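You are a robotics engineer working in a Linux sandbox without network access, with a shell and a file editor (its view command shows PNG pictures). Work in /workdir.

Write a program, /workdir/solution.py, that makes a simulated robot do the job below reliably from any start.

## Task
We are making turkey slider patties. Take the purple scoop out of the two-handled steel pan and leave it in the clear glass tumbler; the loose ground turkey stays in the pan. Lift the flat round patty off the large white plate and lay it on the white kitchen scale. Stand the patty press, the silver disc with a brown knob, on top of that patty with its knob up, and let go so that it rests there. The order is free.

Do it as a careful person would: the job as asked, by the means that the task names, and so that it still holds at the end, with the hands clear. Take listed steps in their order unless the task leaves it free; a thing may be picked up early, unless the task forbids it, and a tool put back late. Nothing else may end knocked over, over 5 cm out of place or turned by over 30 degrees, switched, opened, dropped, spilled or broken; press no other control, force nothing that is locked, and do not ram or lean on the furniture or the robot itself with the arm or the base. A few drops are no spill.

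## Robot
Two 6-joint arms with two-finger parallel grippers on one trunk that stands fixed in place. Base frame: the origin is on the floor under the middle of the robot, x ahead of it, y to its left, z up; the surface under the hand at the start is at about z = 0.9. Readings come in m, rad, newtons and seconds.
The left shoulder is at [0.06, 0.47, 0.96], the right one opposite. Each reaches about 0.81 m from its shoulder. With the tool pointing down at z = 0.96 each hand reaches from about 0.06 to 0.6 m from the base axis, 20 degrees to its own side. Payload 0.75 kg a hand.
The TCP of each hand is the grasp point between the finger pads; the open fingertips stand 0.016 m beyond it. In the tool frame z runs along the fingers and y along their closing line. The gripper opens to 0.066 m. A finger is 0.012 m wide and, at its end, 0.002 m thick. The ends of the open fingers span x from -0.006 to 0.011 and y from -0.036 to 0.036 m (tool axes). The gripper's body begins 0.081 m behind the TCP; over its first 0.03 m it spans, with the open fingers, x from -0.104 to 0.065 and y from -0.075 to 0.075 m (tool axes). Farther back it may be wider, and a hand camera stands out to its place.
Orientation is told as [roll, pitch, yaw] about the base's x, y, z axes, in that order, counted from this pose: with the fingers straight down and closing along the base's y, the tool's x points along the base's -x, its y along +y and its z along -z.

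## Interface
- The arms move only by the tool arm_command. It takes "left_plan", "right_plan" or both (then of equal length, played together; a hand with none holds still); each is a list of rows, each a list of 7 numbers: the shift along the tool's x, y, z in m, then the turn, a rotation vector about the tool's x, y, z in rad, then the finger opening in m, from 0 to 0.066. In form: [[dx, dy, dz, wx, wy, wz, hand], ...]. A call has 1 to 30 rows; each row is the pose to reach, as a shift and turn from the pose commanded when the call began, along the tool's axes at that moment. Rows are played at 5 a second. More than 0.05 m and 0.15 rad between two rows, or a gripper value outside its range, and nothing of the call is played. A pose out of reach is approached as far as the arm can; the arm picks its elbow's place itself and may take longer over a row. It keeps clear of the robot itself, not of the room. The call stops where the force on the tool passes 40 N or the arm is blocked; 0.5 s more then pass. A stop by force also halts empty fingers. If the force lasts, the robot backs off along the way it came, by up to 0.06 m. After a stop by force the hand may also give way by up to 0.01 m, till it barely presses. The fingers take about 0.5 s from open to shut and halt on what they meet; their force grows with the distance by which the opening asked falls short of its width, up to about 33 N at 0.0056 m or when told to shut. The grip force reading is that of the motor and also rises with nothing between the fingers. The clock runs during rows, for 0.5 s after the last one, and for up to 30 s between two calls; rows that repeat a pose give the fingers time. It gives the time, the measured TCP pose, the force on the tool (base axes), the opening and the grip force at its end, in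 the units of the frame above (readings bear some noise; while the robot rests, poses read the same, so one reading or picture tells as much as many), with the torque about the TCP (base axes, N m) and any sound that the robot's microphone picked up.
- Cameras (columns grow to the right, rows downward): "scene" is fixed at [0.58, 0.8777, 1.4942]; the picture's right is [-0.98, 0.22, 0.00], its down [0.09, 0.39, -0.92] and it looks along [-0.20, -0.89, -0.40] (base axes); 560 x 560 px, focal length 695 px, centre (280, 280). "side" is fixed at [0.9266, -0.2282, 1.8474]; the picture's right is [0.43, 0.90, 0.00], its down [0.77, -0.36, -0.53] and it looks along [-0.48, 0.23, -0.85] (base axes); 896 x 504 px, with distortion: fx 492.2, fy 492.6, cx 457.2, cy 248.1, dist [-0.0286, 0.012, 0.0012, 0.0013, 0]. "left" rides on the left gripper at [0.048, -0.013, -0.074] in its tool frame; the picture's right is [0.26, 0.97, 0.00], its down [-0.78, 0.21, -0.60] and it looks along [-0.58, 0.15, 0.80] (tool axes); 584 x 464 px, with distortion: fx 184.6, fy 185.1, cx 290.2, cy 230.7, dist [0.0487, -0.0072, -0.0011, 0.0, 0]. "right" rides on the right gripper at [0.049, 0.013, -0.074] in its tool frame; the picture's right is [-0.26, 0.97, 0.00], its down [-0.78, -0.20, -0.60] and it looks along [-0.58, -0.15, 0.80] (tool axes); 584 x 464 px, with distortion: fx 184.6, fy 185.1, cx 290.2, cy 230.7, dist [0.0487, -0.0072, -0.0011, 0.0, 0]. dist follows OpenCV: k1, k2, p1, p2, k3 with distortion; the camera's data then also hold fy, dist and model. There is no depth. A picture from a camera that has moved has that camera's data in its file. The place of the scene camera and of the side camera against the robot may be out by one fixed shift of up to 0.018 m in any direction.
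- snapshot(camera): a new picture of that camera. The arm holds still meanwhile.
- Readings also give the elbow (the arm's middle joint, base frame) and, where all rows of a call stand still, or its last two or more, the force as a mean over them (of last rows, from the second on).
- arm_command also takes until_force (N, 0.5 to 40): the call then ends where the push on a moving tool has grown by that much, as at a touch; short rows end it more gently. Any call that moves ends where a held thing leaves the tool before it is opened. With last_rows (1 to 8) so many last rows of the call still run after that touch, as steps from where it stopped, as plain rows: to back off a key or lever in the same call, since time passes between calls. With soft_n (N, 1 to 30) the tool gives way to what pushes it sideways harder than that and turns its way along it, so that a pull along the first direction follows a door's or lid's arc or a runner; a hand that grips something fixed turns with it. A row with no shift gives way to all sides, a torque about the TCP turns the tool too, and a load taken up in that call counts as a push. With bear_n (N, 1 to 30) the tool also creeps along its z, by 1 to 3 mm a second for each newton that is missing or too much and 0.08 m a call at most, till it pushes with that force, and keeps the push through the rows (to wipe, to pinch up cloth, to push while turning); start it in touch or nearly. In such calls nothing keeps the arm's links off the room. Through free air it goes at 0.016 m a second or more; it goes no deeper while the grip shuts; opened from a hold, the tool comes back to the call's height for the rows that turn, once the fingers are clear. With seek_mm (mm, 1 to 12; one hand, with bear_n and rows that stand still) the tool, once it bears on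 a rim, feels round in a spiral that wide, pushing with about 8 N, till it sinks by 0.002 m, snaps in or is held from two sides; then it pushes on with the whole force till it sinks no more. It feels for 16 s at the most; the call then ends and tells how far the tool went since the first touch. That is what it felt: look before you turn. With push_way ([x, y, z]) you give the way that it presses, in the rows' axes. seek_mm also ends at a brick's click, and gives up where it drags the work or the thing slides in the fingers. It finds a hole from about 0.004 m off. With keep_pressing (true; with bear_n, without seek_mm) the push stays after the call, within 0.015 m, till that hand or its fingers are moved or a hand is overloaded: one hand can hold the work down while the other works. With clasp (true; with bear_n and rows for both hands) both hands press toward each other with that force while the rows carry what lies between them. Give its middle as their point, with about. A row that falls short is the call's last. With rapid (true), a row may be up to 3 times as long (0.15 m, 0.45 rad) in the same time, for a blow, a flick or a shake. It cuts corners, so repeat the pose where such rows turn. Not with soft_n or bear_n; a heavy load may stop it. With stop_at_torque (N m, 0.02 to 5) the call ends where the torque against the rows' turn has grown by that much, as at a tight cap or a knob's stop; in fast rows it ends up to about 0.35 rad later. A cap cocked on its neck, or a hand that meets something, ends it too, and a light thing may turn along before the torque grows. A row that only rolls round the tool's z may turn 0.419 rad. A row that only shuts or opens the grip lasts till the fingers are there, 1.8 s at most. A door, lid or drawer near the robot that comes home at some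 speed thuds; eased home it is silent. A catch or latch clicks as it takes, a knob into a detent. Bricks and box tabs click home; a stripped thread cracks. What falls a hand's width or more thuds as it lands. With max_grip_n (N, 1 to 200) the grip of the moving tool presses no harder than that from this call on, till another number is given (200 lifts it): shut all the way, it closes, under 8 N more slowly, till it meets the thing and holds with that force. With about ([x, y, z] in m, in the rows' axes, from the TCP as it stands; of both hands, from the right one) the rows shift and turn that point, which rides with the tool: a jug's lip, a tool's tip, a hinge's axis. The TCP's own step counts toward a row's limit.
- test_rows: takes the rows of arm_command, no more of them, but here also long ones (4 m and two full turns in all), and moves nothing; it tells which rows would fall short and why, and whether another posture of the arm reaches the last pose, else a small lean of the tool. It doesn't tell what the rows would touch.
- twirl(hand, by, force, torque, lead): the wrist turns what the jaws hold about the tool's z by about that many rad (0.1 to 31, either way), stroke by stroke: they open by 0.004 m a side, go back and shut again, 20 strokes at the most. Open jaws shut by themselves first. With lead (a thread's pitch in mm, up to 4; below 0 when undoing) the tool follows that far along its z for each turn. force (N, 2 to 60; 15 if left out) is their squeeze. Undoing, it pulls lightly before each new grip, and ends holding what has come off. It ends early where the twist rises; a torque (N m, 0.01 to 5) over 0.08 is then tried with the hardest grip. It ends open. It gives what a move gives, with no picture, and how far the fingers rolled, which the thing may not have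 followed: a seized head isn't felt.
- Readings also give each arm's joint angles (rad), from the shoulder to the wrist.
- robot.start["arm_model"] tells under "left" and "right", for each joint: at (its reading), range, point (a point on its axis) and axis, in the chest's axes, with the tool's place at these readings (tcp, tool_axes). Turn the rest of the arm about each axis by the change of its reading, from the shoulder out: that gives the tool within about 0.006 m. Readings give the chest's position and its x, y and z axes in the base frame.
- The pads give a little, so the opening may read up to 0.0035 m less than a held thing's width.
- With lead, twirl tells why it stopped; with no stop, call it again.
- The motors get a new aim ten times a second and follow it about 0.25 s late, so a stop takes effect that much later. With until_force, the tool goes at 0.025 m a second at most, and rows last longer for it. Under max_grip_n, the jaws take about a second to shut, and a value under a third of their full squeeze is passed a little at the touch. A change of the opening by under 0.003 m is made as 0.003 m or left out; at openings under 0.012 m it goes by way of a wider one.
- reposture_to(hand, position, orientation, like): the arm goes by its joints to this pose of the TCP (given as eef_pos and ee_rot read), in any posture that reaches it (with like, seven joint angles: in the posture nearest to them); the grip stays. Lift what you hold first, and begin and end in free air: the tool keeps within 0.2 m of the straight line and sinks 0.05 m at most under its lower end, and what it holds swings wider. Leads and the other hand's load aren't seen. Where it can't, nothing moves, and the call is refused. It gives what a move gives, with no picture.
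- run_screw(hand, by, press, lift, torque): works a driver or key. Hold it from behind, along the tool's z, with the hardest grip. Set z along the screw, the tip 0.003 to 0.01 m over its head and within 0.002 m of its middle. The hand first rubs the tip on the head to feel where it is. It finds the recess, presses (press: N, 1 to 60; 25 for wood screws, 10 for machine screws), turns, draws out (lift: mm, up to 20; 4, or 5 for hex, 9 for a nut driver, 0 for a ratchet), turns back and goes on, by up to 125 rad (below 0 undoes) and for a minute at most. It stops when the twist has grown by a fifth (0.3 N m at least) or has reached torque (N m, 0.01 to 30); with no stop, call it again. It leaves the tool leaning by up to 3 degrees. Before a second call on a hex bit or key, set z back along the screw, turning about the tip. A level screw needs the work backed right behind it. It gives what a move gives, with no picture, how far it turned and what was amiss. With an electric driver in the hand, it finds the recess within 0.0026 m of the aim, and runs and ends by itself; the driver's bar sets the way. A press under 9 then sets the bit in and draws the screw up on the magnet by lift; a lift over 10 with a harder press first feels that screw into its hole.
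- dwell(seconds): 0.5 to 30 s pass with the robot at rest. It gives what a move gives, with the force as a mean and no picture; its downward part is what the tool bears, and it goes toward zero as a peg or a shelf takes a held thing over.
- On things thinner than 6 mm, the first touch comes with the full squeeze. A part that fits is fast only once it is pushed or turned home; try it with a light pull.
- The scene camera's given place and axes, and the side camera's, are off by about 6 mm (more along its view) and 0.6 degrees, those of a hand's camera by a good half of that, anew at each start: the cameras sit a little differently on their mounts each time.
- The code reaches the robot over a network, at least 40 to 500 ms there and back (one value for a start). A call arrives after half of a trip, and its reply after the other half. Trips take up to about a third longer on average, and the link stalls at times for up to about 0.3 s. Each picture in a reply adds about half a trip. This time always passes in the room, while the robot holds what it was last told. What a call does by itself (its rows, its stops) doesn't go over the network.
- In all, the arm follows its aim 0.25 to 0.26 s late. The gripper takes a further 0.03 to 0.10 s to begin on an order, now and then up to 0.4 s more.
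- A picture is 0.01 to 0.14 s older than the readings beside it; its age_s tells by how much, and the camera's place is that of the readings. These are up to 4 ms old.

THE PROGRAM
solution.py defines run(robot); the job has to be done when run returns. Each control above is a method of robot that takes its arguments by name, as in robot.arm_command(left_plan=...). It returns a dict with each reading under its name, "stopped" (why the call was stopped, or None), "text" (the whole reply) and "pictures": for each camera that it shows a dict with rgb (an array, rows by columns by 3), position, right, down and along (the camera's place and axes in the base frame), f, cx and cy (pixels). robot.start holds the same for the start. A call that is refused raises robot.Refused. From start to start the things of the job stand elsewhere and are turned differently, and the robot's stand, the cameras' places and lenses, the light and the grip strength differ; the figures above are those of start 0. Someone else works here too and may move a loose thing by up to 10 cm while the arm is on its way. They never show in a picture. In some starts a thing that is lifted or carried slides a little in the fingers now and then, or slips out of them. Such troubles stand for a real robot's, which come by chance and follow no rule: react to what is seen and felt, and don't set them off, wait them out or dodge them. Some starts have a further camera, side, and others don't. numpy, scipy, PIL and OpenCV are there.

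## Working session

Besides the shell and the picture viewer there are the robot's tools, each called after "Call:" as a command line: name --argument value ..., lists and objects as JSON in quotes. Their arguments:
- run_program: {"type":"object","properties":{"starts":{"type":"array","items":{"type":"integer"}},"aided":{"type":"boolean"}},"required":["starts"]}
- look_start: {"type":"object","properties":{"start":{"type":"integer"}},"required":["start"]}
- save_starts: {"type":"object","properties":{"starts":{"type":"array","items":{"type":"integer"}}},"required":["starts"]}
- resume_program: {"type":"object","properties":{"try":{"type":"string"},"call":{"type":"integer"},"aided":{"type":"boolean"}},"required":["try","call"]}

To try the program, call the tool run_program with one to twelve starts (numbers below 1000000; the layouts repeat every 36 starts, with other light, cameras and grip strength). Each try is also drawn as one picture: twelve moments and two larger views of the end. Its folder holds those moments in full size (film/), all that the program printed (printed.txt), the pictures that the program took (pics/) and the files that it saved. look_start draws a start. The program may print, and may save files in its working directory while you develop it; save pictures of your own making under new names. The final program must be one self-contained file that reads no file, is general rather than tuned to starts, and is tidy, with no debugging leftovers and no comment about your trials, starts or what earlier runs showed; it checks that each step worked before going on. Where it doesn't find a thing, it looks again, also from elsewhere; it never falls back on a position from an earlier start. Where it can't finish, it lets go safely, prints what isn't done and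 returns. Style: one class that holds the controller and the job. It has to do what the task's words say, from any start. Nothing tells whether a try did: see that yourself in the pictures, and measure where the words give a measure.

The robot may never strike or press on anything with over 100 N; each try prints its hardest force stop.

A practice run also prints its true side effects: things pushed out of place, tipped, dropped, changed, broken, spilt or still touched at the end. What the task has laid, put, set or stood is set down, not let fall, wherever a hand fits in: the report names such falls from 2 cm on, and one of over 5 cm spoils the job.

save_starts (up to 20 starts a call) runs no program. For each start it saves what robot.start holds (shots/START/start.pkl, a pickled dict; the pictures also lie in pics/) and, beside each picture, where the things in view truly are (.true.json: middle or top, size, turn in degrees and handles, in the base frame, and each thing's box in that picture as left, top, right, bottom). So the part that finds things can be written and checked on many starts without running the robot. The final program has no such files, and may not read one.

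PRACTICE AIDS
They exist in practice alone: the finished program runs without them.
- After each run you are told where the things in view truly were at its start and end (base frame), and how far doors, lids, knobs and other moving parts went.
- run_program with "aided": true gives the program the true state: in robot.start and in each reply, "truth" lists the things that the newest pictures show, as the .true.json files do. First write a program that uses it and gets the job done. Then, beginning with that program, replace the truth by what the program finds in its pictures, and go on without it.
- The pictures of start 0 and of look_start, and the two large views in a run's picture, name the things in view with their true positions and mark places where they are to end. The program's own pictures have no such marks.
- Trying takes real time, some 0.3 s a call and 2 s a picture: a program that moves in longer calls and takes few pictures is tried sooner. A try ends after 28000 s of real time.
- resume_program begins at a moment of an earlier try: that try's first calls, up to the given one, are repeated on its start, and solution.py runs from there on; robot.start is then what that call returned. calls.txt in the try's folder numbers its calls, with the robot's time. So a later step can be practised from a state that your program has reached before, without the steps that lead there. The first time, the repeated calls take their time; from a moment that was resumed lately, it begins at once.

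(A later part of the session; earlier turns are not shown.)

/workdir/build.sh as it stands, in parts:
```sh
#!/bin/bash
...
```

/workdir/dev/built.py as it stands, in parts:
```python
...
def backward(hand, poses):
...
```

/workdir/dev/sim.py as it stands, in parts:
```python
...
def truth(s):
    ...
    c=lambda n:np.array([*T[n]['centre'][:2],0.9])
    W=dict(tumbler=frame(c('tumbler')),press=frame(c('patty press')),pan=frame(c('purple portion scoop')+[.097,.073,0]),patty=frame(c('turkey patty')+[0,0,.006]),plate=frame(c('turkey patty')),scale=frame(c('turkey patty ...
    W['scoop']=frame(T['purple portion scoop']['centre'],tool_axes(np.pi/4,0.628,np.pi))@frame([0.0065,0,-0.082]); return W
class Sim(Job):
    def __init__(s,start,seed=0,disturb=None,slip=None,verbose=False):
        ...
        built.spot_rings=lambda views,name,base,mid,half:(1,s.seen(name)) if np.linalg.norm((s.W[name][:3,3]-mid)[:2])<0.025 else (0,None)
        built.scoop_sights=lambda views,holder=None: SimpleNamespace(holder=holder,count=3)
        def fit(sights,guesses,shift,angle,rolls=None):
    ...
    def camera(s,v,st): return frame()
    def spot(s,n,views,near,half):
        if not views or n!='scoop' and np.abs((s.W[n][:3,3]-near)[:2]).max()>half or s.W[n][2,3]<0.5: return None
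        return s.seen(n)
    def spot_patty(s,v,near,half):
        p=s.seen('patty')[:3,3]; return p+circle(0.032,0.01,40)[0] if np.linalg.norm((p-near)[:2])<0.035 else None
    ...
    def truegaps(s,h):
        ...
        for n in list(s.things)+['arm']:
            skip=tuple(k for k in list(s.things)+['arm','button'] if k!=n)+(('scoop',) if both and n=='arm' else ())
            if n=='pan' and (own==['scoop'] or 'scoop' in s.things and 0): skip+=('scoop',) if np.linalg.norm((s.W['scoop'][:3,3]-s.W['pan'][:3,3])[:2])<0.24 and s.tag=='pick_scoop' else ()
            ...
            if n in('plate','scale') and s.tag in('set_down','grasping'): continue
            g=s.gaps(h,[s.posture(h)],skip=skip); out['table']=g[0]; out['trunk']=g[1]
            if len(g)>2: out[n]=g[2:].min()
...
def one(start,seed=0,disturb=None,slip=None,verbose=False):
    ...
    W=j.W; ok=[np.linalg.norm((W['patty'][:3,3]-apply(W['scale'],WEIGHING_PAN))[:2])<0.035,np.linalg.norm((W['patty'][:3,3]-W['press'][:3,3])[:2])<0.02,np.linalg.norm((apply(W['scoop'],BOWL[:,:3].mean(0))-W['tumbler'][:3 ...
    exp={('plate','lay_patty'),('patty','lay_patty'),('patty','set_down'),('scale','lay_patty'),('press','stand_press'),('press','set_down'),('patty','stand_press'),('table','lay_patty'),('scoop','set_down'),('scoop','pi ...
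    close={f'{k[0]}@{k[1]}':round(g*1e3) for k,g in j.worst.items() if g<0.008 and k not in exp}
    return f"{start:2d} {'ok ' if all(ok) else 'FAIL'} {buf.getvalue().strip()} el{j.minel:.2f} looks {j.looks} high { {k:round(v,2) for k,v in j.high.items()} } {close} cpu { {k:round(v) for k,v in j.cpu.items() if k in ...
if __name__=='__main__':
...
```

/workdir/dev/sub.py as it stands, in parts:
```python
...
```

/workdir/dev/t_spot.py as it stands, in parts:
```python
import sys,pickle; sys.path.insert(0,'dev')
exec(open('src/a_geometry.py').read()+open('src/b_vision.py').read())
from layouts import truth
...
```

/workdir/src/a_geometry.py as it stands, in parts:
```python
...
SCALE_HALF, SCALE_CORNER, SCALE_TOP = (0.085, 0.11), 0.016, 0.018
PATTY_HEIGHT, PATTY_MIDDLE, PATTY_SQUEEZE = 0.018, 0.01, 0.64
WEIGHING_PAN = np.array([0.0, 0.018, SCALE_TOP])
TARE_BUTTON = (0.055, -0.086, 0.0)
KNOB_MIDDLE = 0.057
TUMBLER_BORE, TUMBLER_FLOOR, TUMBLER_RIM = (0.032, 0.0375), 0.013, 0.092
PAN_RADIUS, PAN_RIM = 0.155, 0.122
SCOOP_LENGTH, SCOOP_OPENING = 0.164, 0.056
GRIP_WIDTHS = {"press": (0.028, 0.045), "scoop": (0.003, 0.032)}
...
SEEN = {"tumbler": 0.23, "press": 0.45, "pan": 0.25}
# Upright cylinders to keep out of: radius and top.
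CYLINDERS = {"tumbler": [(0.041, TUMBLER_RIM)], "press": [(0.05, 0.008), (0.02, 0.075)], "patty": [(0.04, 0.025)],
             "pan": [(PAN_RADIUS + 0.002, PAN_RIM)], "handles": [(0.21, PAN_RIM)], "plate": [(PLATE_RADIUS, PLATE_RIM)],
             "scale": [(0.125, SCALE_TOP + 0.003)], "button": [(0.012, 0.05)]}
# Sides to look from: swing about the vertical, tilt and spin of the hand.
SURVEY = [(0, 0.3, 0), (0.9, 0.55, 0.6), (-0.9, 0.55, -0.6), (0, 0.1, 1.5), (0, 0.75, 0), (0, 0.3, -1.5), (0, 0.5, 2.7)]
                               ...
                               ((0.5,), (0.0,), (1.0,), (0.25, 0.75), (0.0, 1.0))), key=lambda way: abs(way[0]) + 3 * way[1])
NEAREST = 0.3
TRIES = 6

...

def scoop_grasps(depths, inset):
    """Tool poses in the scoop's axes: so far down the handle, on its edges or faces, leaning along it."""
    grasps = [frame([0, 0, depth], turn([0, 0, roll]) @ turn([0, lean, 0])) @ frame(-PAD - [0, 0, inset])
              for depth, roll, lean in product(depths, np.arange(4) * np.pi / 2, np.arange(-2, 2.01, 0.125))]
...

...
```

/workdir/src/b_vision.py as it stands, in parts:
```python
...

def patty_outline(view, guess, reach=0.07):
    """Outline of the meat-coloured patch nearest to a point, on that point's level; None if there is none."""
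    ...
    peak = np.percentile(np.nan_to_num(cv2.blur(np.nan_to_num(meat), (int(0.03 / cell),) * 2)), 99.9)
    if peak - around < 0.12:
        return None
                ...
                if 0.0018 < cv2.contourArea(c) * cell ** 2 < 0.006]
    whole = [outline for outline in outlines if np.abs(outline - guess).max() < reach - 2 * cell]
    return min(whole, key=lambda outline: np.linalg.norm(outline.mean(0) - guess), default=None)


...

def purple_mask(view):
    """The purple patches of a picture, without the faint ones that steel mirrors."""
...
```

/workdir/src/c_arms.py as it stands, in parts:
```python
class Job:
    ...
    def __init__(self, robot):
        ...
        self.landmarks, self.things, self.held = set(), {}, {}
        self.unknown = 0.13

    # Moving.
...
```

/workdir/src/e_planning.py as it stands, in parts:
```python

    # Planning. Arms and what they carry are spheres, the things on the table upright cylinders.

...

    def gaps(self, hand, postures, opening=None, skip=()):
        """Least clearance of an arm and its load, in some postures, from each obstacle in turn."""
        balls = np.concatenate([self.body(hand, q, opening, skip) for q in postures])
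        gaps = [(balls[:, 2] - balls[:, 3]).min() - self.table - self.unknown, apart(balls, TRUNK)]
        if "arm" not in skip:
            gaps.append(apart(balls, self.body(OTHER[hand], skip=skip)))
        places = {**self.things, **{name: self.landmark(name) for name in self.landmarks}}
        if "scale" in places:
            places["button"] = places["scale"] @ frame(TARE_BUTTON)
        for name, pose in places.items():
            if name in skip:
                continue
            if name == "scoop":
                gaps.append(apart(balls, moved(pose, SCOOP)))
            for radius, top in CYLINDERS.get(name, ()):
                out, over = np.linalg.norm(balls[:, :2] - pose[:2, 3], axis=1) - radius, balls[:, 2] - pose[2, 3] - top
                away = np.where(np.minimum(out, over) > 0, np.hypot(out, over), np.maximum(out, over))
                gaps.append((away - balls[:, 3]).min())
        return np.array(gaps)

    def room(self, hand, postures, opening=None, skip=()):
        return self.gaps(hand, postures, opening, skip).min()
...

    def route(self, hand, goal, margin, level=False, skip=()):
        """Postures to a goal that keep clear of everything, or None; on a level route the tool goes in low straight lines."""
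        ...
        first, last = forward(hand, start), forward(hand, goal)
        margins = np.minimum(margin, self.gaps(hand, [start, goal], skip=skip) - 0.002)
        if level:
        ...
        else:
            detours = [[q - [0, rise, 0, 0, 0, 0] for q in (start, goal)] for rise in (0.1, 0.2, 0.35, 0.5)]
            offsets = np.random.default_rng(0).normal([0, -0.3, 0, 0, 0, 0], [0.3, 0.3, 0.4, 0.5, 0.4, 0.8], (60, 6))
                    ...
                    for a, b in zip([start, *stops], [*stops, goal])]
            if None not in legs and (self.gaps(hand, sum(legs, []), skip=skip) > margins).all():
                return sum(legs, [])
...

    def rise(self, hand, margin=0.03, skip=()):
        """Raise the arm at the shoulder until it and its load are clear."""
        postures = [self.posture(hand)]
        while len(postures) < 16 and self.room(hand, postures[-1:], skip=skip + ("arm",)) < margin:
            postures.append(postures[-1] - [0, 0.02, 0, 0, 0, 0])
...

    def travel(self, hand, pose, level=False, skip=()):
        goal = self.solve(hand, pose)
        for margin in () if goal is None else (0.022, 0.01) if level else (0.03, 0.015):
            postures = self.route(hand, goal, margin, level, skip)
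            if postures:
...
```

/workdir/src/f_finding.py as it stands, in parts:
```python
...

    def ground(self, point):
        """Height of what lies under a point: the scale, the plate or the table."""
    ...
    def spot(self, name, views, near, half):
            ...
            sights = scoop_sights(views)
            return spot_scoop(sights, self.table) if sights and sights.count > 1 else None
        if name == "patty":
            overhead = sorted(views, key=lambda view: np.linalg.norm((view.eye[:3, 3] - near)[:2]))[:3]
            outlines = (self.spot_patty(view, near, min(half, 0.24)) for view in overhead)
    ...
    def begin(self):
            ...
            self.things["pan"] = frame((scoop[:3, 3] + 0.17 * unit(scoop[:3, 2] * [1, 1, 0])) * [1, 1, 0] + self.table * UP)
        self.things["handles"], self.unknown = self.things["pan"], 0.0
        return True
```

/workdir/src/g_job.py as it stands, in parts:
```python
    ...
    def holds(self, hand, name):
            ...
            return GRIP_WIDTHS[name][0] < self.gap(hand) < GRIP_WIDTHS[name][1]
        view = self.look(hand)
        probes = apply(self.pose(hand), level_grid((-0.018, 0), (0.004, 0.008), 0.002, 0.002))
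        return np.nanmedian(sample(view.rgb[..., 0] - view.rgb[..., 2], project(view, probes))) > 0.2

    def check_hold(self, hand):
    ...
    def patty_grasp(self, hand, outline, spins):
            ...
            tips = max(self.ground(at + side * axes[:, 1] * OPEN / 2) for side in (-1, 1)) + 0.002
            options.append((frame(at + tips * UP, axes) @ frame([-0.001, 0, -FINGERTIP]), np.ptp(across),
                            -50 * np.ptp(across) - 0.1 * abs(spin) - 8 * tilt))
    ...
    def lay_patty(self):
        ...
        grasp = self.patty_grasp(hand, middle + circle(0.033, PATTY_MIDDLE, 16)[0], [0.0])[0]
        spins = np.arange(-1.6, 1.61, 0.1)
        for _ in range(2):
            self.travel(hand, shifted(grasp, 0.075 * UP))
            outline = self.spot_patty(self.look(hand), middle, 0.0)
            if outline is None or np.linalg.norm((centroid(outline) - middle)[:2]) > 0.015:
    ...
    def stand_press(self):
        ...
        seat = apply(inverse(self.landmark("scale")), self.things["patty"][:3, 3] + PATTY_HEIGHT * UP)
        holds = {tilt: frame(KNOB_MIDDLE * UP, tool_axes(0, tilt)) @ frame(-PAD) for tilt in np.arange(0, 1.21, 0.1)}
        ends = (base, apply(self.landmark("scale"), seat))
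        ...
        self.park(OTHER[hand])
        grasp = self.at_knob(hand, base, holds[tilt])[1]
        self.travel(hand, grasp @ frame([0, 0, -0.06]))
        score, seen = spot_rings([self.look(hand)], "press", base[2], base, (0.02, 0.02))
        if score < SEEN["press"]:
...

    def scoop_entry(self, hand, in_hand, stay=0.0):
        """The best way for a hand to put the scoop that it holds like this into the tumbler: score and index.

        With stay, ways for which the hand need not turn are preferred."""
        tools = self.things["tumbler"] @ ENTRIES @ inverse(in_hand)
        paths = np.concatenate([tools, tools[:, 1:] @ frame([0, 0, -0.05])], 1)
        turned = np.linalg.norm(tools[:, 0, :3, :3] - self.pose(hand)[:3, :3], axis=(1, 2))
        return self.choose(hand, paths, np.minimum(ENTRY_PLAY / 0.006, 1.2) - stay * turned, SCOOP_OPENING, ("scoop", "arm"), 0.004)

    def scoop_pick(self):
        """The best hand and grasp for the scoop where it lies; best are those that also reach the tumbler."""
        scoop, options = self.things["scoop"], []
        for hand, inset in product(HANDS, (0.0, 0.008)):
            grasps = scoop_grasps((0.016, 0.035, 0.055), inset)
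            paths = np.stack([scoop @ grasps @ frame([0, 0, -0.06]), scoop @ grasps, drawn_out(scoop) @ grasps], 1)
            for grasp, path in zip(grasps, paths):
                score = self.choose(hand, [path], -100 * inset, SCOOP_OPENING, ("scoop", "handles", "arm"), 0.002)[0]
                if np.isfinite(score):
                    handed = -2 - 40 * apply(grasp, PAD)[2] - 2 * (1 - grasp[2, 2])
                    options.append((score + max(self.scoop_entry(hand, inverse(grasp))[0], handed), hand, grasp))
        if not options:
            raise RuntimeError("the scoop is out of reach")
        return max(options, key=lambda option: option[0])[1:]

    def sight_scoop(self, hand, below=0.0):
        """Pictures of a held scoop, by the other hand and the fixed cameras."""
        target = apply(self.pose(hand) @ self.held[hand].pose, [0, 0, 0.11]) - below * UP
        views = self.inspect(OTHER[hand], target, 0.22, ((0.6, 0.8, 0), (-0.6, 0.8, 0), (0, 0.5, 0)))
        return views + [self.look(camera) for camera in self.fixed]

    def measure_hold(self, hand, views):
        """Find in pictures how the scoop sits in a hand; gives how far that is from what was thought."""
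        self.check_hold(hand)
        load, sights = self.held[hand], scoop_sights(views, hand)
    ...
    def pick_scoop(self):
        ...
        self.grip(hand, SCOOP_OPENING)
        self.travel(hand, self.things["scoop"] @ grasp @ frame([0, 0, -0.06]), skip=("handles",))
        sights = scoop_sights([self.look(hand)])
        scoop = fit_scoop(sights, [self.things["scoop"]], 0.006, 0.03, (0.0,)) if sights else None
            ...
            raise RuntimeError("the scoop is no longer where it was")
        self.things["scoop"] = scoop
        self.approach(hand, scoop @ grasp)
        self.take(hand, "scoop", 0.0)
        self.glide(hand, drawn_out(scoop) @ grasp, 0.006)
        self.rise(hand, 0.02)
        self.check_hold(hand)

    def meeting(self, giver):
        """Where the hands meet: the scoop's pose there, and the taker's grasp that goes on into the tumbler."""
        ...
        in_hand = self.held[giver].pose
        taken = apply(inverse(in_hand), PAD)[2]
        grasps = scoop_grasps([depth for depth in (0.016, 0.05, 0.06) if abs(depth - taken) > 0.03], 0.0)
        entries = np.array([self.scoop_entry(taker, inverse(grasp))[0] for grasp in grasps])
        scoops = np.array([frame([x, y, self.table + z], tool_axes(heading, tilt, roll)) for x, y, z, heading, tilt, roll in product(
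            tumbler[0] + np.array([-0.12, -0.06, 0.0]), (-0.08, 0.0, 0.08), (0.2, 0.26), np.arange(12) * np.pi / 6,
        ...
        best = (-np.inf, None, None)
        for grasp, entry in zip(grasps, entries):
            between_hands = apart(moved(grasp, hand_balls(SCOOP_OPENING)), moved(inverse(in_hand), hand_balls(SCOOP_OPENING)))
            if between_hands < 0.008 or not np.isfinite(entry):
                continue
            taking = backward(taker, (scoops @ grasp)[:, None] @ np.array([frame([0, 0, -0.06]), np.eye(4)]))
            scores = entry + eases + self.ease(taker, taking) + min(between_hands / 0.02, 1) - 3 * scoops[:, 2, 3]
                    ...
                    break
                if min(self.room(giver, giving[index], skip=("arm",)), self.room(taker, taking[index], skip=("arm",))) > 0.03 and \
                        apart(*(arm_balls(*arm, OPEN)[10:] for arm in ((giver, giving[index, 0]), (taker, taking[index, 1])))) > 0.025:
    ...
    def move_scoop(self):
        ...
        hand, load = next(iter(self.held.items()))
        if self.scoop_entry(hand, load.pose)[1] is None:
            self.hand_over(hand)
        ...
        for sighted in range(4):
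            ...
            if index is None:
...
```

```bash
cd /workdir; cp -r src src_bak_030; python - <<'E'
import sys; sys.path.insert(0,'dev')
from sub import *
sub('src/a_geometry.py',
'''# Upright cylinders to keep out of: radius and top.
CYLINDERS = {"tumbler": [(0.041, TUMBLER_RIM)], "press": [(0.05, 0.008), (0.02, 0.075)], "patty": [(0.04, 0.025)],
             "pan": [(PAN_RADIUS + 0.002, PAN_RIM)], "handles": [(0.21, PAN_RIM)], "plate": [(PLATE_RADIUS, PLATE_RIM)],
             "scale": [(0.125, SCALE_TOP + 0.003)], "button": [(0.012, 0.05)]}
''','''# Upright tubes to keep out of: x, y, inner radius, outer radius and top. The pan's hollow is for fingers to reach into.
TUBES = {"tumbler": [(0, 0, 0, 0.041, TUMBLER_RIM)], "press": [(0, 0, 0, 0.05, 0.008), (0, 0, 0, 0.02, 0.075)],
         "patty": [(0, 0, 0, 0.04, 0.025)], "plate": [(0, 0, 0, PLATE_RADIUS, PLATE_RIM)],
         "scale": [(0, 0, 0, 0.125, SCALE_TOP + 0.003)], "button": [(0.055, -0.086, 0, 0.012, 0.05)],
         "pan": [(0, 0, 0.146, PAN_RADIUS + 0.002, PAN_RIM), (0, 0, 0.135, 0.15, 0.1), (0, 0, 0.12, 0.14, 0.075),
                 (0, 0, 0, 0.13, 0.05), (PAN_RADIUS, 0, 0, 0.048, PAN_RIM), (-PAN_RADIUS, 0, 0, 0.048, PAN_RIM)],
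         "hollow": [(0, 0, 0, PAN_RADIUS, PAN_RIM)]}
PART_OF = {"button": "scale", "hollow": "pan"}
''',
'TARE_BUTTON = (0.055, -0.086, 0.0)\n','',
'SCOOP_LENGTH, SCOOP_OPENING = 0.164, 0.056','SCOOP_LENGTH, SCOOP_OPENING = 0.164, 0.05',
'NEAREST = 0.3\n','''# Other ways round: the arm is raised at the shoulder by so much at the start and at the goal.
RAISES = sorted(product((0.0, 0.04, 0.08, 0.14, 0.22, 0.35, 0.5), repeat=2), key=lambda pair: max(pair) + sum(pair))[1:]
NEAREST = 0.3
''',
'''def scoop_grasps(depths, inset):''','''def scoop_grasps(depths):''',
'''@ frame(-PAD - [0, 0, inset])''','''@ frame(-PAD)''',
'PATTY_HEIGHT, PATTY_MIDDLE, PATTY_SQUEEZE = 0.018, 0.01, 0.64','PATTY_HEIGHT, PATTY_MIDDLE, PATTY_SQUEEZE, PATTY_AHEAD = 0.018, 0.01, 0.64, 0.004',
)
sub('src/b_vision.py',
'''def patty_outline(view, guess, reach=0.07):''','''def meat_coloured(view, points):
    """Whether a picture shows a pale orange at some points: plate and scale are whiter, wood is darker or deeper."""
    uv = project(view, points)
    red, blue = (np.median(sample(view.rgb[..., channel], uv)) for channel in (0, 2))
    return red > 0.4 and 0.2 * red < blue < 0.6 * red


def patty_outline(view, guess, reach=0.07):''',
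'    if peak - around < 0.12:','    if peak - around < 0.15:',
'''    whole = [outline for outline in outlines if np.abs(outline - guess).max() < reach - 2 * cell]
''','''    whole = [outline for outline in outlines if np.abs(outline - guess).max() < reach - 2 * cell
             and meat_coloured(view, (2 * outline + centroid(outline)) / 3)]
''',
'''def purple_mask(view):''','''def spot_handles(views, pan):
    """The pan's pose with x toward one of its two handles, which show as thin bright loops."""
    outward = flat(np.linspace(-1.1, 1.1, 13))
    loops = np.arange(-0.012, 0.013, 0.002)[:, None, None] * [1, 0, 0] + [PAN_RADIUS, 0, PAN_RIM - 0.005]

    def score(pose):
        total = 0.0
        for view, end in product(views, ([1, 1, 1], [-1, -1, 1])):
            inside, wire, outside = (sample(view.shade, project(view, apply(pose, (loops + radius * outward) * end)))
                                     for radius in (0.039, 0.045, 0.051))
            total += np.nan_to_num(wire - np.maximum(inside, outside)).clip(0, 0.3).mean(1).max() ** 2
        return total

    return max((pan @ twist([0, 0, 0, 0, 0, angle]) for angle in np.arange(0, np.pi, 0.05)), key=score)


def purple_mask(view):''')
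cut('src/e_planning.py','    def gaps(','    def room(','''    def gaps(self, hand, postures, opening=None, skip=()):
        """Least clearance of an arm and its load, in some postures, from each obstacle in turn."""
        balls = np.concatenate([self.body(hand, q, opening, skip) for q in postures])
        gaps = [apart(balls, TRUNK)]
        if "table" not in skip:
            gaps.append((balls[:, 2] - balls[:, 3]).min() - self.table - self.unknown)
        if "arm" not in skip:
            gaps.append(apart(balls, self.body(OTHER[hand], skip=skip)))
        if "scoop" in self.things and "scoop" not in skip:
            gaps.append(apart(balls, moved(self.things["scoop"], SCOOP)))
        places = {**self.things, **{name: self.landmark(name) for name in self.landmarks}}
        for name, tubes in TUBES.items():
            if name not in skip and PART_OF.get(name, name) in places:
                x, y, z, size = moved(inverse(places[PART_OF.get(name, name)]), balls).T
                for at_x, at_y, inner, outer, top in tubes:
                    radius = np.hypot(x - at_x, y - at_y)
                    out, over = np.maximum(radius - outer, inner - radius if inner else -1), z - top
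                    gaps.append((np.where(np.minimum(out, over) > 0, np.hypot(out, over), np.maximum(out, over)) - size).min())
        return np.array(gaps)

''')
sub('src/e_planning.py','upright cylinders','upright tubes',
'''[[q - [0, rise, 0, 0, 0, 0] for q in (start, goal)] for rise in (0.1, 0.2, 0.35, 0.5)]''',
'''[[q - [0, rise, 0, 0, 0, 0] for q, rise in zip((start, goal), rises)] for rises in RAISES]''')
cut('src/f_finding.py','    def ground(','    def spot(','''    def ground(self, points, margin=0.0):
        """Height of what lies under points or within a margin of them: the scale, the plate or the table."""
        out = np.abs(apply(inverse(self.landmark("scale")), points)[..., :2]) - SCALE_HALF
        radius = np.linalg.norm((points - self.landmark("plate")[:3, 3])[..., :2], axis=-1)
        plate = np.interp(radius, (0.6 * PLATE_RADIUS, PLATE_RADIUS), (PLATE_WELL, PLATE_RIM)) * (radius < PLATE_RADIUS + margin)
        return self.table + np.maximum(SCALE_TOP * (out.max(-1) < margin), plate)

    def spot_patty(self, views, near, half):
        """The patty's outline, searched window by window outward from a place; of several pictures, two must agree."""
        def level(point):
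            return np.r_[point[:2], self.ground(point) + PATTY_MIDDLE]

        for window in sorted(level_grid(near, (half, half), 0.04, 0.0).reshape(-1, 3), key=lambda at: np.linalg.norm(at - near)):
            if "pan" in self.things and np.linalg.norm((window - self.things["pan"][:3, 3])[:2]) < PAN_RADIUS + 0.03:
                continue
            middles = []
            for view in sorted(views, key=lambda view: np.linalg.norm((view.eye[:3, 3] - window)[:2]))[:5]:
                outline = patty_outline(view, level(window))
                outline = None if outline is None else patty_outline(view, level(centroid(outline)))
                if outline is not None:
                    if len(views) == 1 or any(np.linalg.norm(centroid(outline) - middle) < 0.015 for middle in middles):
                        return outline
                    middles.append(centroid(outline))
        return None

''')
cut('src/f_finding.py','            overhead = sorted','        bases = ','''            outline = self.spot_patty(views, near, min(half, 0.24))
            return None if outline is None else frame(centroid(outline) - PATTY_MIDDLE * UP)
''')
sub('src/f_finding.py','''        self.things["handles"], self.unknown = self.things["pan"], 0.0''','''        self.things["pan"], self.unknown = spot_handles(views, self.things["pan"]), 0.0''')
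sub('src/g_job.py',
'''        view = self.look(hand)
        probes = apply(self.pose(hand), level_grid((-0.018, 0), (0.004, 0.008), 0.002, 0.002))
        return np.nanmedian(sample(view.rgb[..., 0] - view.rgb[..., 2], project(view, probes))) > 0.2
''','''        return meat_coloured(self.look(hand), apply(self.pose(hand), level_grid((-0.018, 0), (0.004, 0.008), 0.002, 0.002)))
''',
'frame([-0.001, 0, -FINGERTIP])','frame([-PATTY_AHEAD, 0, -FINGERTIP])',
'''        spins = np.arange(-1.6, 1.61, 0.1)
        for _ in range(2):''','''        spins = np.arange(-1.6, 1.61, 0.1)
        self.grip(hand, OPEN)
        for _ in range(2):''',
'self.spot_patty(self.look(hand), middle, 0.0)','self.spot_patty([self.look(hand)], middle, 0.0)',
'''        grasp = self.at_knob(hand, base, holds[tilt])[1]
''','''        grasp = self.at_knob(hand, base, holds[tilt])[1]
        self.grip(hand, OPEN)
''',
'''    def scoop_entry(self, hand, in_hand, stay=0.0):
        """The best way for a hand to put the scoop that it holds like this into the tumbler: score and index.

        With stay, ways for which the hand need not turn are preferred."""''',
'''    def scoop_entry(self, hand, in_hand, start, stay=0.3):
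        """The best way for a hand to put the scoop that it holds like this into the tumbler: score and index.

        Ways for which the hand has to turn little from its start are preferred by the weight stay."""''',
'tools[:, 0, :3, :3] - self.pose(hand)[:3, :3]','tools[:, 0, :3, :3] - start[:3, :3]',
', skip=("handles",))\n        sights',')\n        sights',
'self.scoop_entry(hand, load.pose)[1] is None','self.scoop_entry(hand, load.pose, self.pose(hand))[1] is None',
'self.scoop_entry(hand, load.pose, 1.5 if sighted else 0.0)','self.scoop_entry(hand, load.pose, self.pose(hand), 1.5 if sighted else 0.3)',
)
cut('src/g_job.py','    def scoop_pick(','    def sight_scoop(','''    def scoop_pick(self):
        """The best hand and grasp for the scoop where it lies; best are those that also reach the tumbler."""
        scoop, options = self.things["scoop"], []
        for grasp in scoop_grasps((0.016, 0.035, 0.055, 0.075, 0.095)):
            depth = apply(grasp, PAD)[2]
            inset = self.sunk(scoop @ grasp) / max(-(scoop @ grasp)[2, 2], 0.1)
            grasp = grasp @ frame([0, 0, -inset])
            path = [scoop @ grasp @ frame([0, 0, -0.06]), scoop @ grasp, drawn_out(scoop) @ grasp]
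            for hand in HANDS if inset < 0.011 else ():
                missed = sum(np.all(np.less(distance(path[1], pose), (0.012, 0.5))) for pose in self.missed)
                score = self.choose(hand, [path], -100 * inset - missed, SCOOP_OPENING, REACHED_INTO, 0.002)[0]
                if np.isfinite(score):
                    handed = -2 - 40 * min(depth, 0.08 - 0.5 * depth) - 2 * (1 - grasp[2, 2])
                    options.append((score + max(self.scoop_entry(hand, inverse(grasp), path[2])[0], handed), hand, grasp))
        if not options:
            raise RuntimeError("the scoop is out of reach")
        return max(options, key=lambda option: option[0])[1:]

    def sunk(self, pose):
        """How deep a hand that is opened for the scoop would reach into the ground."""
        balls = moved(pose, hand_balls(SCOOP_OPENING))
        return max((self.ground(balls[:, :3], balls[:, 3]) + balls[:, 3] - balls[:, 2]).max(), 0.0)

''')
sub('src/g_job.py','''        self.things["scoop"] = scoop
        self.approach(hand, scoop @ grasp)
        self.take(hand, "scoop", 0.0)
''','''        self.things["scoop"] = scoop = self.rested(scoop)
        self.missed.append(scoop @ grasp)
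        self.approach(hand, scoop @ grasp)
        self.take(hand, "scoop", 0.0)
''','''        self.rise(hand, 0.02)
        self.check_hold(hand)
''','''        self.rise(hand, 0.02)
        self.check_hold(hand)
        self.missed.pop()
''')
cut('src/g_job.py','        taken = apply(inverse(in_hand)','        scoops = np.array','''        holding = moved(inverse(in_hand), hand_balls(SCOOP_OPENING))
''')
sub('src/g_job.py','''        for grasp, entry in zip(grasps, entries):
            between_hands = apart(moved(grasp, hand_balls(SCOOP_OPENING)), moved(inverse(in_hand), hand_balls(SCOOP_OPENING)))
            if between_hands < 0.008 or not np.isfinite(entry):
                continue
''','''        for grasp in scoop_grasps((0.016, 0.035, 0.05, 0.06)):
            between_hands = apart(moved(grasp, hand_balls(SCOOP_OPENING)), holding)
            entry = self.scoop_entry(taker, inverse(grasp), grasp, 0.0)[0] if between_hands > 0.008 else -np.inf
            if not np.isfinite(entry):
                continue
''')
sub('src/f_finding.py','''            return spot_scoop(sights, self.table) if sights and sights.count > 1 else None
''','''            pose = spot_scoop(sights, self.table) if sights and sights.count > 1 else None
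            return None if pose is None else self.rested(pose)
''','''    def spot_patty(''','''    def rested(self, scoop):
        """A scoop's pose, raised as far as it would reach into the ground."""
        balls = moved(scoop, SCOOP)
        return shifted(scoop, np.clip((self.ground(balls[:, :3]) + balls[:, 3] - balls[:, 2]).max(), 0, 0.004) * UP)

    def spot_patty(''')
sub('src/a_geometry.py','PART_OF = {','REACHED_INTO = ("scoop", "hollow", "table", "plate", "scale", "arm")\nPART_OF = {')
sub('src/c_arms.py','        self.unknown = 0.13\n','        self.missed, self.unknown = [], 0.13\n')
sub('src/h_run.py',', skip=("handles",))',')')
sub('src/e_planning.py','def route(self, hand, goal, margin, level=False, skip=()):','def route(self, hand, goal, margin, level=False):',
'[start, goal], skip=skip)','[start, goal])','sum(legs, []), skip=skip)','sum(legs, []))',
'def rise(self, hand, margin=0.03, skip=()):','def rise(self, hand, margin=0.03):','skip=skip + ("arm",)','skip=("arm",)',
'def travel(self, hand, pose, level=False, skip=()):','def travel(self, hand, pose, level=False):','self.route(hand, goal, margin, level, skip)','self.route(hand, goal, margin, level)')
# sim
sub('dev/sim.py',"pan=frame(c('purple portion scoop')+[.097,.073,0])","pan=frame(c('purple portion scoop')+[.097,.073,0],turn([0,0,2.69]))",
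"        built.scoop_sights=","        built.spot_handles=lambda views,pan: pan\n        built.scoop_sights=",
"['arm','button'] if k!=n)","['arm','button','hollow'] if k!=n)",
"out['table']=g[0]; out['trunk']=g[1]","out['table']=g[1]; out['trunk']=g[0]")
E
./build.sh; export OMP_NUM_THREADS=1 OPENBLAS_NUM_THREADS=1; time python dev/sim.py | sed -e 's/looks [0-9]* //' -e 's/high {patty: [0-9.]*, //' | cut -c1-170
```

```text
 0 ok  Done. el0.91 high {patty: (0.05), press: (0.07), scoop: (0.21)} {tumbler@move_scoop: 5} cpu {scoop_pick: 0} 3s
 1 ok  Done. el0.84 high {patty: (0.05), press: (0.07), scoop: (0.31)} {table@pick_scoop: -6, plate@pick_scoop: -17, tumbler@move_scoop: 7} cpu {scoop_pick: 0} 3s
 2 ok  Done. el0.90 high {patty: (0.05), press: (0.07), scoop: (0.21)} {} cpu {scoop_pick: 0} 3s
 3 ok  Done. el0.84 high {patty: (0.05), press: (0.07), scoop: (0.21)} {tumbler@move_scoop: 5} cpu {scoop_pick: 0} 2s
 4 ok  Done. el0.93 high {patty: (0.05), press: (0.07), scoop: (0.22)} {tumbler@move_scoop: 7} cpu {scoop_pick: 0} 3s
 5 ok  Done. el0.76 high {patty: (0.05), press: (0.07), scoop: (0.3)} {plate@pick_scoop: -7} cpu {scoop_pick: 0} 3s
 6 ok  Done. el0.84 high {patty: (0.05), press: (0.07), scoop: (0.19)} {tumbler@move_scoop: 4} cpu {scoop_pick: 0, meeting: 13} 16s HO
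 7 ok  Done. el1.04 high {patty: (0.05), press: (0.07), scoop: (0.25)} {tumbler@move_scoop: 7} cpu {scoop_pick: 0} 3s
 8 ok  Done. el0.86 high {patty: (0.05), press: (0.07), scoop: (0.19)} {pan@pick_scoop: 4, tumbler@move_scoop: 7} cpu {scoop_pick: 0, meeting: 13} 16s HO
 9 ok  Done. el0.91 high {patty: (0.05), press: (0.07), scoop: (0.21)} {pan@pick_scoop: 8} cpu {scoop_pick: 0} 3s
10 ok  Done. el0.90 high {patty: (0.05), press: (0.07), scoop: (0.3)} {plate@pick_scoop: -4, tumbler@move_scoop: 7} cpu {scoop_pick: 0} 3s
11 ok  Done. el0.87 high {patty: (0.05), press: (0.07), scoop: (0.18)} {pan@pick_scoop: 7} cpu {scoop_pick: 0} 3s
12 ok  Done. el0.95 high {patty: (0.05), press: (0.07), scoop: (0.27)} {tumbler@move_scoop: 6} cpu {scoop_pick: 0} 3s
13 ok  Done. el0.88 high {patty: (0.05), press: (0.07), scoop: (0.25)} {tumbler@move_scoop: 8} cpu {scoop_pick: 0} 3s
14 ok  Done. el0.82 high {patty: (0.05), press: (0.07), scoop: (0.19)} {pan@pick_scoop: 8, tumbler@move_scoop: 5} cpu {scoop_pick: 0, meeting: 14} 17s HO
15 ok  Done. el0.89 high {patty: (0.05), press: (0.07), scoop: (0.19)} {tumbler@move_scoop: 3} cpu {scoop_pick: 0, meeting: 14} 17s HO
16 ok  Done. el0.73 high {patty: (0.05), press: (0.07), scoop: (0.24)} {} cpu {scoop_pick: 0} 3s
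17 ok  Done. el0.88 high {patty: (0.05), press: (0.07), scoop: (0.18)} {pan@pick_scoop: 7} cpu {scoop_pick: 0} 3s
18 ok  Done. el0.82 high {patty: (0.05), press: (0.07), scoop: (0.3)} {table@pick_scoop: -5, plate@pick_scoop: -18} cpu {scoop_pick: 0} 3s
19 ok  Done. el0.89 high {patty: (0.05), press: (0.07), scoop: (0.19)} {tumbler@move_scoop: 7} cpu {scoop_pick: 0, meeting: 14} 17s HO
20 ok  Done. el0.73 high {patty: (0.05), press: (0.07), scoop: (0.3)} {plate@pick_scoop: -5} cpu {scoop_pick: 0} 3s
21 ok  Done. el0.81 high {patty: (0.05), press: (0.07), scoop: (0.22)} {tumbler@move_scoop: 7} cpu {scoop_pick: 0} 3s
22 ok  Done. el1.11 high {patty: (0.05), press: (0.07), scoop: (0.2)} {tumbler@move_scoop: 6} cpu {scoop_pick: 0} 3s
23 ok  Done. el0.84 high {patty: (0.05), press: (0.07), scoop: (0.2)} {tumbler@move_scoop: 7} cpu {scoop_pick: 0} 3s
24 ok  Done. el0.95 high {patty: (0.05), press: (0.07), scoop: (0.21)} {tumbler@move_scoop: 5} cpu {scoop_pick: 0} 3s
25 ok  Done. el0.90 high {patty: (0.05), press: (0.07), scoop: (0.22)} {tumbler@move_scoop: 7} cpu {scoop_pick: 0} 3s
26 ok  Done. el0.83 high {patty: (0.05), press: (0.07), scoop: (0.19)} {tumbler@move_scoop: 7} cpu {scoop_pick: 0} 3s
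27 ok  Done. el0.87 high {patty: (0.05), press: (0.2), scoop: (0.18)} {pan@pick_scoop: 7} cpu {scoop_pick: 0} 3s
28 ok  Done. el0.70 high {patty: (0.05), press: (0.07), scoop: (0.16)} {table@set_down: 6, tumbler@move_scoop: 6} cpu {scoop_pick: 0} 3s
29 ok  Done. el0.85 high {patty: (0.05), press: (0.07), scoop: (0.19)} {tumbler@move_scoop: 3} cpu {scoop_pick: 0, meeting: 14} 17s HO
30 ok  Done. el0.73 high {patty: (0.05), press: (0.07), scoop: (0.18)} {table@set_down: 7, tumbler@move_scoop: 6} cpu {scoop_pick: 0} 3s
31 ok  Done. el0.94 high {patty: (0.05), press: (0.07), scoop: (0.22)} {tumbler@move_scoop: 8} cpu {scoop_pick: 0} 3s
32 ok  Done. el0.93 high {patty: (0.05), press: (0.07), scoop: (0.25)} {scale@stand_press: 7, tumbler@move_scoop: 7} cpu {scoop_pick: 0} 3s
33 ok  Done. el0.80 high {patty: (0.05), press: (0.07), scoop: (0.23)} {plate@pick_scoop: -6, tumbler@move_scoop: 5} cpu {scoop_pick: 0} 3s
34 ok  Done. el0.88 high {patty: (0.05), press: (0.07), scoop: (0.28)} {plate@pick_scoop: -4} cpu {scoop_pick: 0} 3s
35 ok  Done. el1.02 high {patty: (0.05), press: (0.07), scoop: (0.18)} {pan@pick_scoop: 6, tumbler@move_scoop: 6} cpu {scoop_pick: 0} 3s
real	1m32.527s
user	3m2.762s
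sys	0m0.209s
```

```bash
cd /workdir; python - <<'E'
import sys; sys.path.insert(0,'dev')
from sub import *
sub('src/e_planning.py','''        gaps = [apart(balls, TRUNK)]
        if "table" not in skip:
            gaps.append((balls[:, 2] - balls[:, 3]).min() - self.table - self.unknown)
''','''        gaps = [self.headroom(balls[balls[:, 3] > 0.01] if "fingertips" in skip else balls) - self.unknown, apart(balls, TRUNK)]
''','''    def gaps(self''','''    def headroom(self, balls):
        """How far spheres are above the ground."""
        return (balls[:, 2] - balls[:, 3] - self.ground(balls[:, :3], balls[:, 3])).min()

    def gaps(self''')
sub('src/a_geometry.py','"hollow", "table", "plate"','"hollow", "fingertips", "plate"')
cut('src/g_job.py','    def sunk(','    def sight_scoop(','')
sub('src/g_job.py','''            inset = self.sunk(scoop @ grasp) / max(-(scoop @ grasp)[2, 2], 0.1)
''','''            inset = max(-self.headroom(moved(scoop @ grasp, hand_balls(SCOOP_OPENING))), 0) / max(-(scoop @ grasp)[2, 2], 0.1)
''','REACHED_INTO, 0.002)','REACHED_INTO, 0.004)')
sub('src/f_finding.py','''        balls = moved(scoop, SCOOP)
        return shifted(scoop, np.clip((self.ground(balls[:, :3]) + balls[:, 3] - balls[:, 2]).max(), 0, 0.004) * UP)
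''','''        return shifted(scoop, np.clip(-self.headroom(moved(scoop, SCOOP)), 0, 0.003) * UP)
''')
sub('dev/sim.py',"out['table']=g[1]; out['trunk']=g[0]","out['table']=g[0]; out['trunk']=g[1]",
"high { {k:round(v,2) for k,v in j.high.items()} }","high { [float(round(v,2)) for k,v in j.high.items()] }"," looks {j.looks}",""," cpu { {k:round(v) for k,v in j.cpu.items() if k in('meeting','scoop_pick')} }","",
"('table','stand_press')}","('table','stand_press'),('table','set_down')}")
E
./build.sh; export OMP_NUM_THREADS=1 OPENBLAS_NUM_THREADS=1; time python dev/sim.py | sed -e 's/ Done. //' -e 's/0.05, 0.07, //' -e 's/tumbler@move_scoop/T/' | cut -c1-100 | paste - -
```

```text
 0 ok el0.91 high [0.21] {T: 5} 3s	 1 ok el0.82 high [0.47] {} 4s
 2 ok el0.90 high [0.21] {} 4s	 3 ok el0.84 high [0.21] {T: 5} 3s
 4 ok el0.93 high [0.22] {T: 7} 3s	 5 ok el0.74 high [0.4] {} 4s
 6 ok el0.84 high [0.19] {T: 4} 18s HO	 7 ok el1.04 high [0.25] {T: 7} 3s
 8 ok el0.86 high [0.19] {pan@pick_scoop: 4, T: 7} 18s HO	 9 ok el0.91 high [0.21] {pan@pick_scoop: 8} 3s
10 ok el0.90 high [0.27] {T: 7} 3s	11 ok el0.87 high [0.18] {pan@pick_scoop: 7} 3s
12 ok el0.95 high [0.27] {T: 6} 3s	13 ok el0.88 high [0.25] {T: 8} 3s
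14 ok el0.82 high [0.19] {pan@pick_scoop: 8, T: 5} 18s HO	15 ok el0.89 high [0.19] {T: 3} 18s HO
16 ok el0.73 high [0.24] {} 3s	17 ok el0.88 high [0.18] {pan@pick_scoop: 7} 3s
18 ok el0.88 high [0.18] {} 3s	19 ok el0.89 high [0.19] {T: 7} 19s HO
20 ok el0.71 high [0.39] {} 4s	21 ok el0.81 high [0.22] {T: 7} 3s
22 ok el1.11 high [0.2] {T: 6} 3s	23 ok el0.84 high [0.2] {T: 7} 3s
24 ok el0.95 high [0.21] {T: 5} 3s	25 ok el0.90 high [0.22] {T: 7} 3s
26 ok el0.83 high [0.19] {T: 7} 3s	27 ok el0.85 high [0.18] {pan@pick_scoop: 7} 4s
28 ok el0.70 high [0.16] {T: 6} 3s	29 ok el0.85 high [0.19] {T: 3} 20s HO
30 ok el0.73 high [0.18] {T: 6} 3s	31 ok el0.94 high [0.22] {T: 8} 3s
32 ok el0.93 high [0.25] {scale@stand_press: 7, T: 7} 3s	33 ok el0.90 high [0.21] {T: 7} 3s
34 ok el0.85 high [0.38] {} 4s	35 ok el1.02 high [0.18] {pan@pick_scoop: 6, T: 6} 4s
real	1m47.115s
user	3m30.541s
sys	0m0.244s
```

```bash
cd /workdir; cat > dev/t_pk.py <<'E'
from sim import *
class S(Sim):
    def scoop_pick(s):
        h,g=super().scoop_pick(); p=s.things['scoop']@g; print(' pick',h[0],'depth',apply(g,PAD)[2].round(3),'tool z',p[:3,2],'y in scoop',g[:3,1],'along',g[2,2].round(2),'q',backward(h,p),file=sys.stderr); return h,g
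    def travel(s,h,pose,*a,**k):
        q0=s.posture(h); r=super().travel(h,pose,*a,**k)
        if h in s.held and s.held[h].name=='scoop': print('   travel',q0,'->',s.posture(h),'scoop z',(pose@s.held[h].pose)[:3,2],'high',round(s.high['scoop'],2),file=sys.stderr)
for k in map(int,sys.argv[1:]):
    print(k,file=sys.stderr)
    with contextlib.redirect_stdout(io.StringIO()): S(k,k).run()
E
OMP_NUM_THREADS=1 PYTHONPATH=$PYTHONPATH:dev python dev/t_pk.py 0 1 5 20 34 12 16 28 11
```

```text
0
 pick r depth 0.016 tool z [ 0.666  0.743 -0.065] y in scoop [0. 1. 0.] along 0.64 q [0.376 0.533 1.512 2.235 0.604 0.753]
   travel [0.391 0.269 1.598 2.294 0.502 0.781] -> [ 1.183  0.438  1.264 -1.502  0.653 -1.545] scoop z [ 0.453  0.261 -0.853] high 0.21
1
 pick r depth 0.016 tool z [0.678 0.733 0.06 ] y in scoop [-0. -1.  0.] along 0.54 q [ 0.48   0.614  1.438  2.537  0.635 -2.63 ]
   travel [ 0.487  0.372  1.507  2.578  0.571 -2.642] -> [ 1.247  0.719  1.109 -2.165  0.882  2.164] scoop z [ 0.639  0.369 -0.675] high 0.47
5
 pick r depth 0.016 tool z [0.67  0.739 0.066] y in scoop [-0. -1.  0.] along 0.54 q [ 0.566  0.695  1.291  2.608  0.547 -2.694]
   travel [ 0.587  0.448  1.376  2.764  0.475 -2.78 ] -> [ 1.124  0.748  1.056 -2.532  0.595  2.527] scoop z [ 0.522  0.522 -0.675] high 0.4
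20
 pick r depth 0.016 tool z [0.737 0.673 0.063] y in scoop [-0. -1.  0.] along 0.54 q [ 0.414  0.529  1.588  2.612  0.684 -2.671]
   travel [ 0.375  0.315  1.607  2.427  0.68  -2.54 ] -> [ 1.151  0.785  0.987 -2.194  0.773  2.174] scoop z [ 0.639  0.369 -0.675] high 0.39
34
 pick r depth 0.016 tool z [0.714 0.698 0.054] y in scoop [-0. -1.  0.] along 0.54 q [ 0.27   0.628  1.403  2.307  0.709 -2.386]
   travel [ 0.278  0.378  1.495  2.37   0.636 -2.411] -> [ 1.147  0.619  1.162 -2.041  0.707  2.068] scoop z [ 0.558  0.322 -0.765] high 0.38
12
 pick r depth 0.016 tool z [ 0.715  0.696 -0.072] y in scoop [0. 1. 0.] along 0.64 q [0.408 0.501 1.561 2.386 0.544 0.669]
   travel [0.4   0.276 1.598 2.34  0.498 0.763] -> [ 1.234  0.468  1.355 -1.858  0.748 -1.191] scoop z [ 0.558  0.322 -0.765] high 0.27
16
 pick r depth 0.016 tool z [ 0.727  0.684 -0.069] y in scoop [0. 1. 0.] along 0.64 q [0.59  0.661 1.28  2.628 0.341 0.496]
   travel [0.569 0.421 1.341 2.356 0.333 0.734] -> [ 1.178  0.686  1.103 -2.285  0.527 -0.839] scoop z [ 0.522  0.522 -0.675] high 0.24
28
 pick l depth 0.016 tool z [ 0.832 -0.439 -0.339] y in scoop [ 1. -0.  0.] along 0.43 q [ 0.761  0.781  0.853 -0.739  0.39   0.144]
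   travel [ 0.785  0.659  0.697 -0.511  0.546 -0.145] -> [ 0.212 -0.523  2.203  1.073  0.63  -1.817] scoop z [ 0.453  0.261 -0.853] high 0.16
11
 pick r depth 0.016 tool z [ 0.562  0.538 -0.628] y in scoop [-0. -1.  0.] along 0.97 q [ 0.439  0.54   1.088  0.4    0.689 -0.5  ]
   travel [ 0.429  0.353  1.054  0.36   0.79  -0.463] -> [ 0.945  0.209  1.331 -0.21   0.668  0.259] scoop z [ 0.456  0.456 -0.765] high 0.18
```

```bash
cd /workdir; python - <<'E'
import sys; sys.path.insert(0,'dev')
from sub import *
sub('src/g_job.py','''        turned = np.linalg.norm(tools[:, 0, :3, :3] - start[:3, :3], axis=(1, 2))
''','''        turned = np.linalg.norm((backward(hand, tools[:, 0]) - backward(hand, start))[:, 3:], axis=1)
''','Ways for which the hand has to turn little','Ways for which the wrist has to turn little')
E
./build.sh; export OMP_NUM_THREADS=1 OPENBLAS_NUM_THREADS=1; time python dev/sim.py | sed -e 's/ Done. //' -e 's/0.05, 0.07, //' -e 's/tumbler@move_scoop/T/' -e 's/pan@pick_scoop/P/' | cut -c1-100 | paste - - -;  PYTHONPATH=$PYTHONPATH:dev python dev/t_pk.py 0 1 5 20 16
```

```text
 0 ok el0.96 high [0.18] {T: 6} 3s	 1 ok el0.96 high [0.18] {} 3s	 2 ok el0.90 high [0.16] {T: 7} 4s
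 3 ok el0.99 high [0.18] {T: 7} 3s	 4 ok el0.94 high [0.18] {T: 7} 3s	 5 ok el0.83 high [0.16] {} 3s
 6 ok el0.84 high [0.19] {T: 3} 19s HO	 7 ok el1.04 high [0.18] {T: 7} 3s	 8 ok el0.86 high [0.19] {P: 4, T: 6} 18s HO
 9 ok el0.91 high [0.18] {} 3s	10 ok el0.90 high [0.18] {T: 7} 3s	11 ok el1.03 high [0.18] {P: 8} 3s
12 ok el0.95 high [0.17] {T: 6} 3s	13 ok el0.88 high [0.16] {T: 8} 3s	14 ok el0.82 high [0.19] {P: 8, T: 4} 19s HO
15 ok el0.89 high [0.19] {T: 3} 18s HO	16 ok el0.77 high [0.16] {} 3s	17 ok el0.88 high [0.18] {P: 7} 3s
18 ok el0.88 high [0.18] {} 3s	19 ok el0.89 high [0.19] {T: 4} 19s HO	20 ok el0.71 high [0.18] {} 3s
21 ok el0.90 high [0.16] {T: 7} 3s	22 ok el1.11 high [0.18] {T: 7} 3s	23 ok el1.05 high [0.18] {T: 7} 3s
24 ok el0.95 high [0.18] {T: 5} 3s	25 ok el0.90 high [0.16] {T: 7} 3s	26 ok el0.78 high [0.19] {T: 7} 3s
27 ok el0.85 high [0.18] {} 4s	28 ok el0.70 high [0.16] {T: 3} 3s	29 ok el0.85 high [0.19] {T: 1} 19s HO
30 ok el0.73 high [0.18] {T: 4} 3s	31 ok el0.94 high [0.18] {T: 8} 3s	32 ok el0.93 high [0.18] {scale@stand_press: 7, T: 7} 3s
33 ok el0.75 high [0.16] {T: 3} 3s	34 ok el0.91 high [0.18] {} 3s	35 ok el0.97 high [0.18] {P: 8, T: 6} 4s
real	1m45.015s
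user	3m27.152s
sys	0m0.332s
0
 pick r depth 0.016 tool z [ 0.666  0.743 -0.065] y in scoop [-0. -1.  0.] along 0.64 q [ 0.376  0.525  1.505  2.217  0.594 -2.366]
   travel [ 0.391  0.263  1.587  2.269  0.491 -2.333] -> [ 0.734  0.378  1.478  1.988  0.636 -2.072] scoop z [ 0.167  0.622 -0.765] high 0.18
1
 pick r depth 0.016 tool z [0.678 0.733 0.06 ] y in scoop [-0. -1.  0.] along 0.54 q [ 0.48   0.614  1.438  2.537  0.635 -2.63 ]
   travel [ 0.487  0.372  1.507  2.578  0.571 -2.642] -> [ 0.832  0.603  1.192  2.184  0.591 -2.208] scoop z [ 0.167  0.622 -0.765] high 0.18
5
 pick r depth 0.016 tool z [ 0.674  0.736 -0.059] y in scoop [-0. -1.  0.] along 0.64 q [ 0.568  0.66   1.264  2.394  0.39  -2.485]
   travel [ 0.586  0.419  1.338  2.533  0.303 -2.554] -> [ 0.844  0.76   1.068  2.389  0.688 -2.39 ] scoop z [ 0.211  0.786 -0.582] high 0.16
20
 pick r depth 0.016 tool z [ 0.735  0.675 -0.062] y in scoop [0. 1. 0.] along 0.64 q [0.413 0.498 1.57  2.457 0.535 0.614]
   travel [0.376 0.286 1.583 2.235 0.546 0.781] -> [0.743 0.722 1.038 2.069 0.649 1.056] scoop z [ 0.191  0.713 -0.675] high 0.18
   travel [0.743 0.722 1.038 2.069 0.649 1.056] -> [0.804 0.66  1.13  1.997 0.632 0.446] scoop z [ 0.575  0.575 -0.582] high 0.18
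16
 pick r depth 0.016 tool z [0.729 0.682 0.056] y in scoop [-0. -1.  0.] along 0.54 q [ 0.59   0.687  1.3    2.798  0.498 -2.809]
   travel [ 0.568  0.444  1.37   2.612  0.478 -2.655] -> [ 0.898  0.726  1.096  2.452  0.652 -2.45 ] scoop z [ 0.191  0.713 -0.675] high 0.16
```

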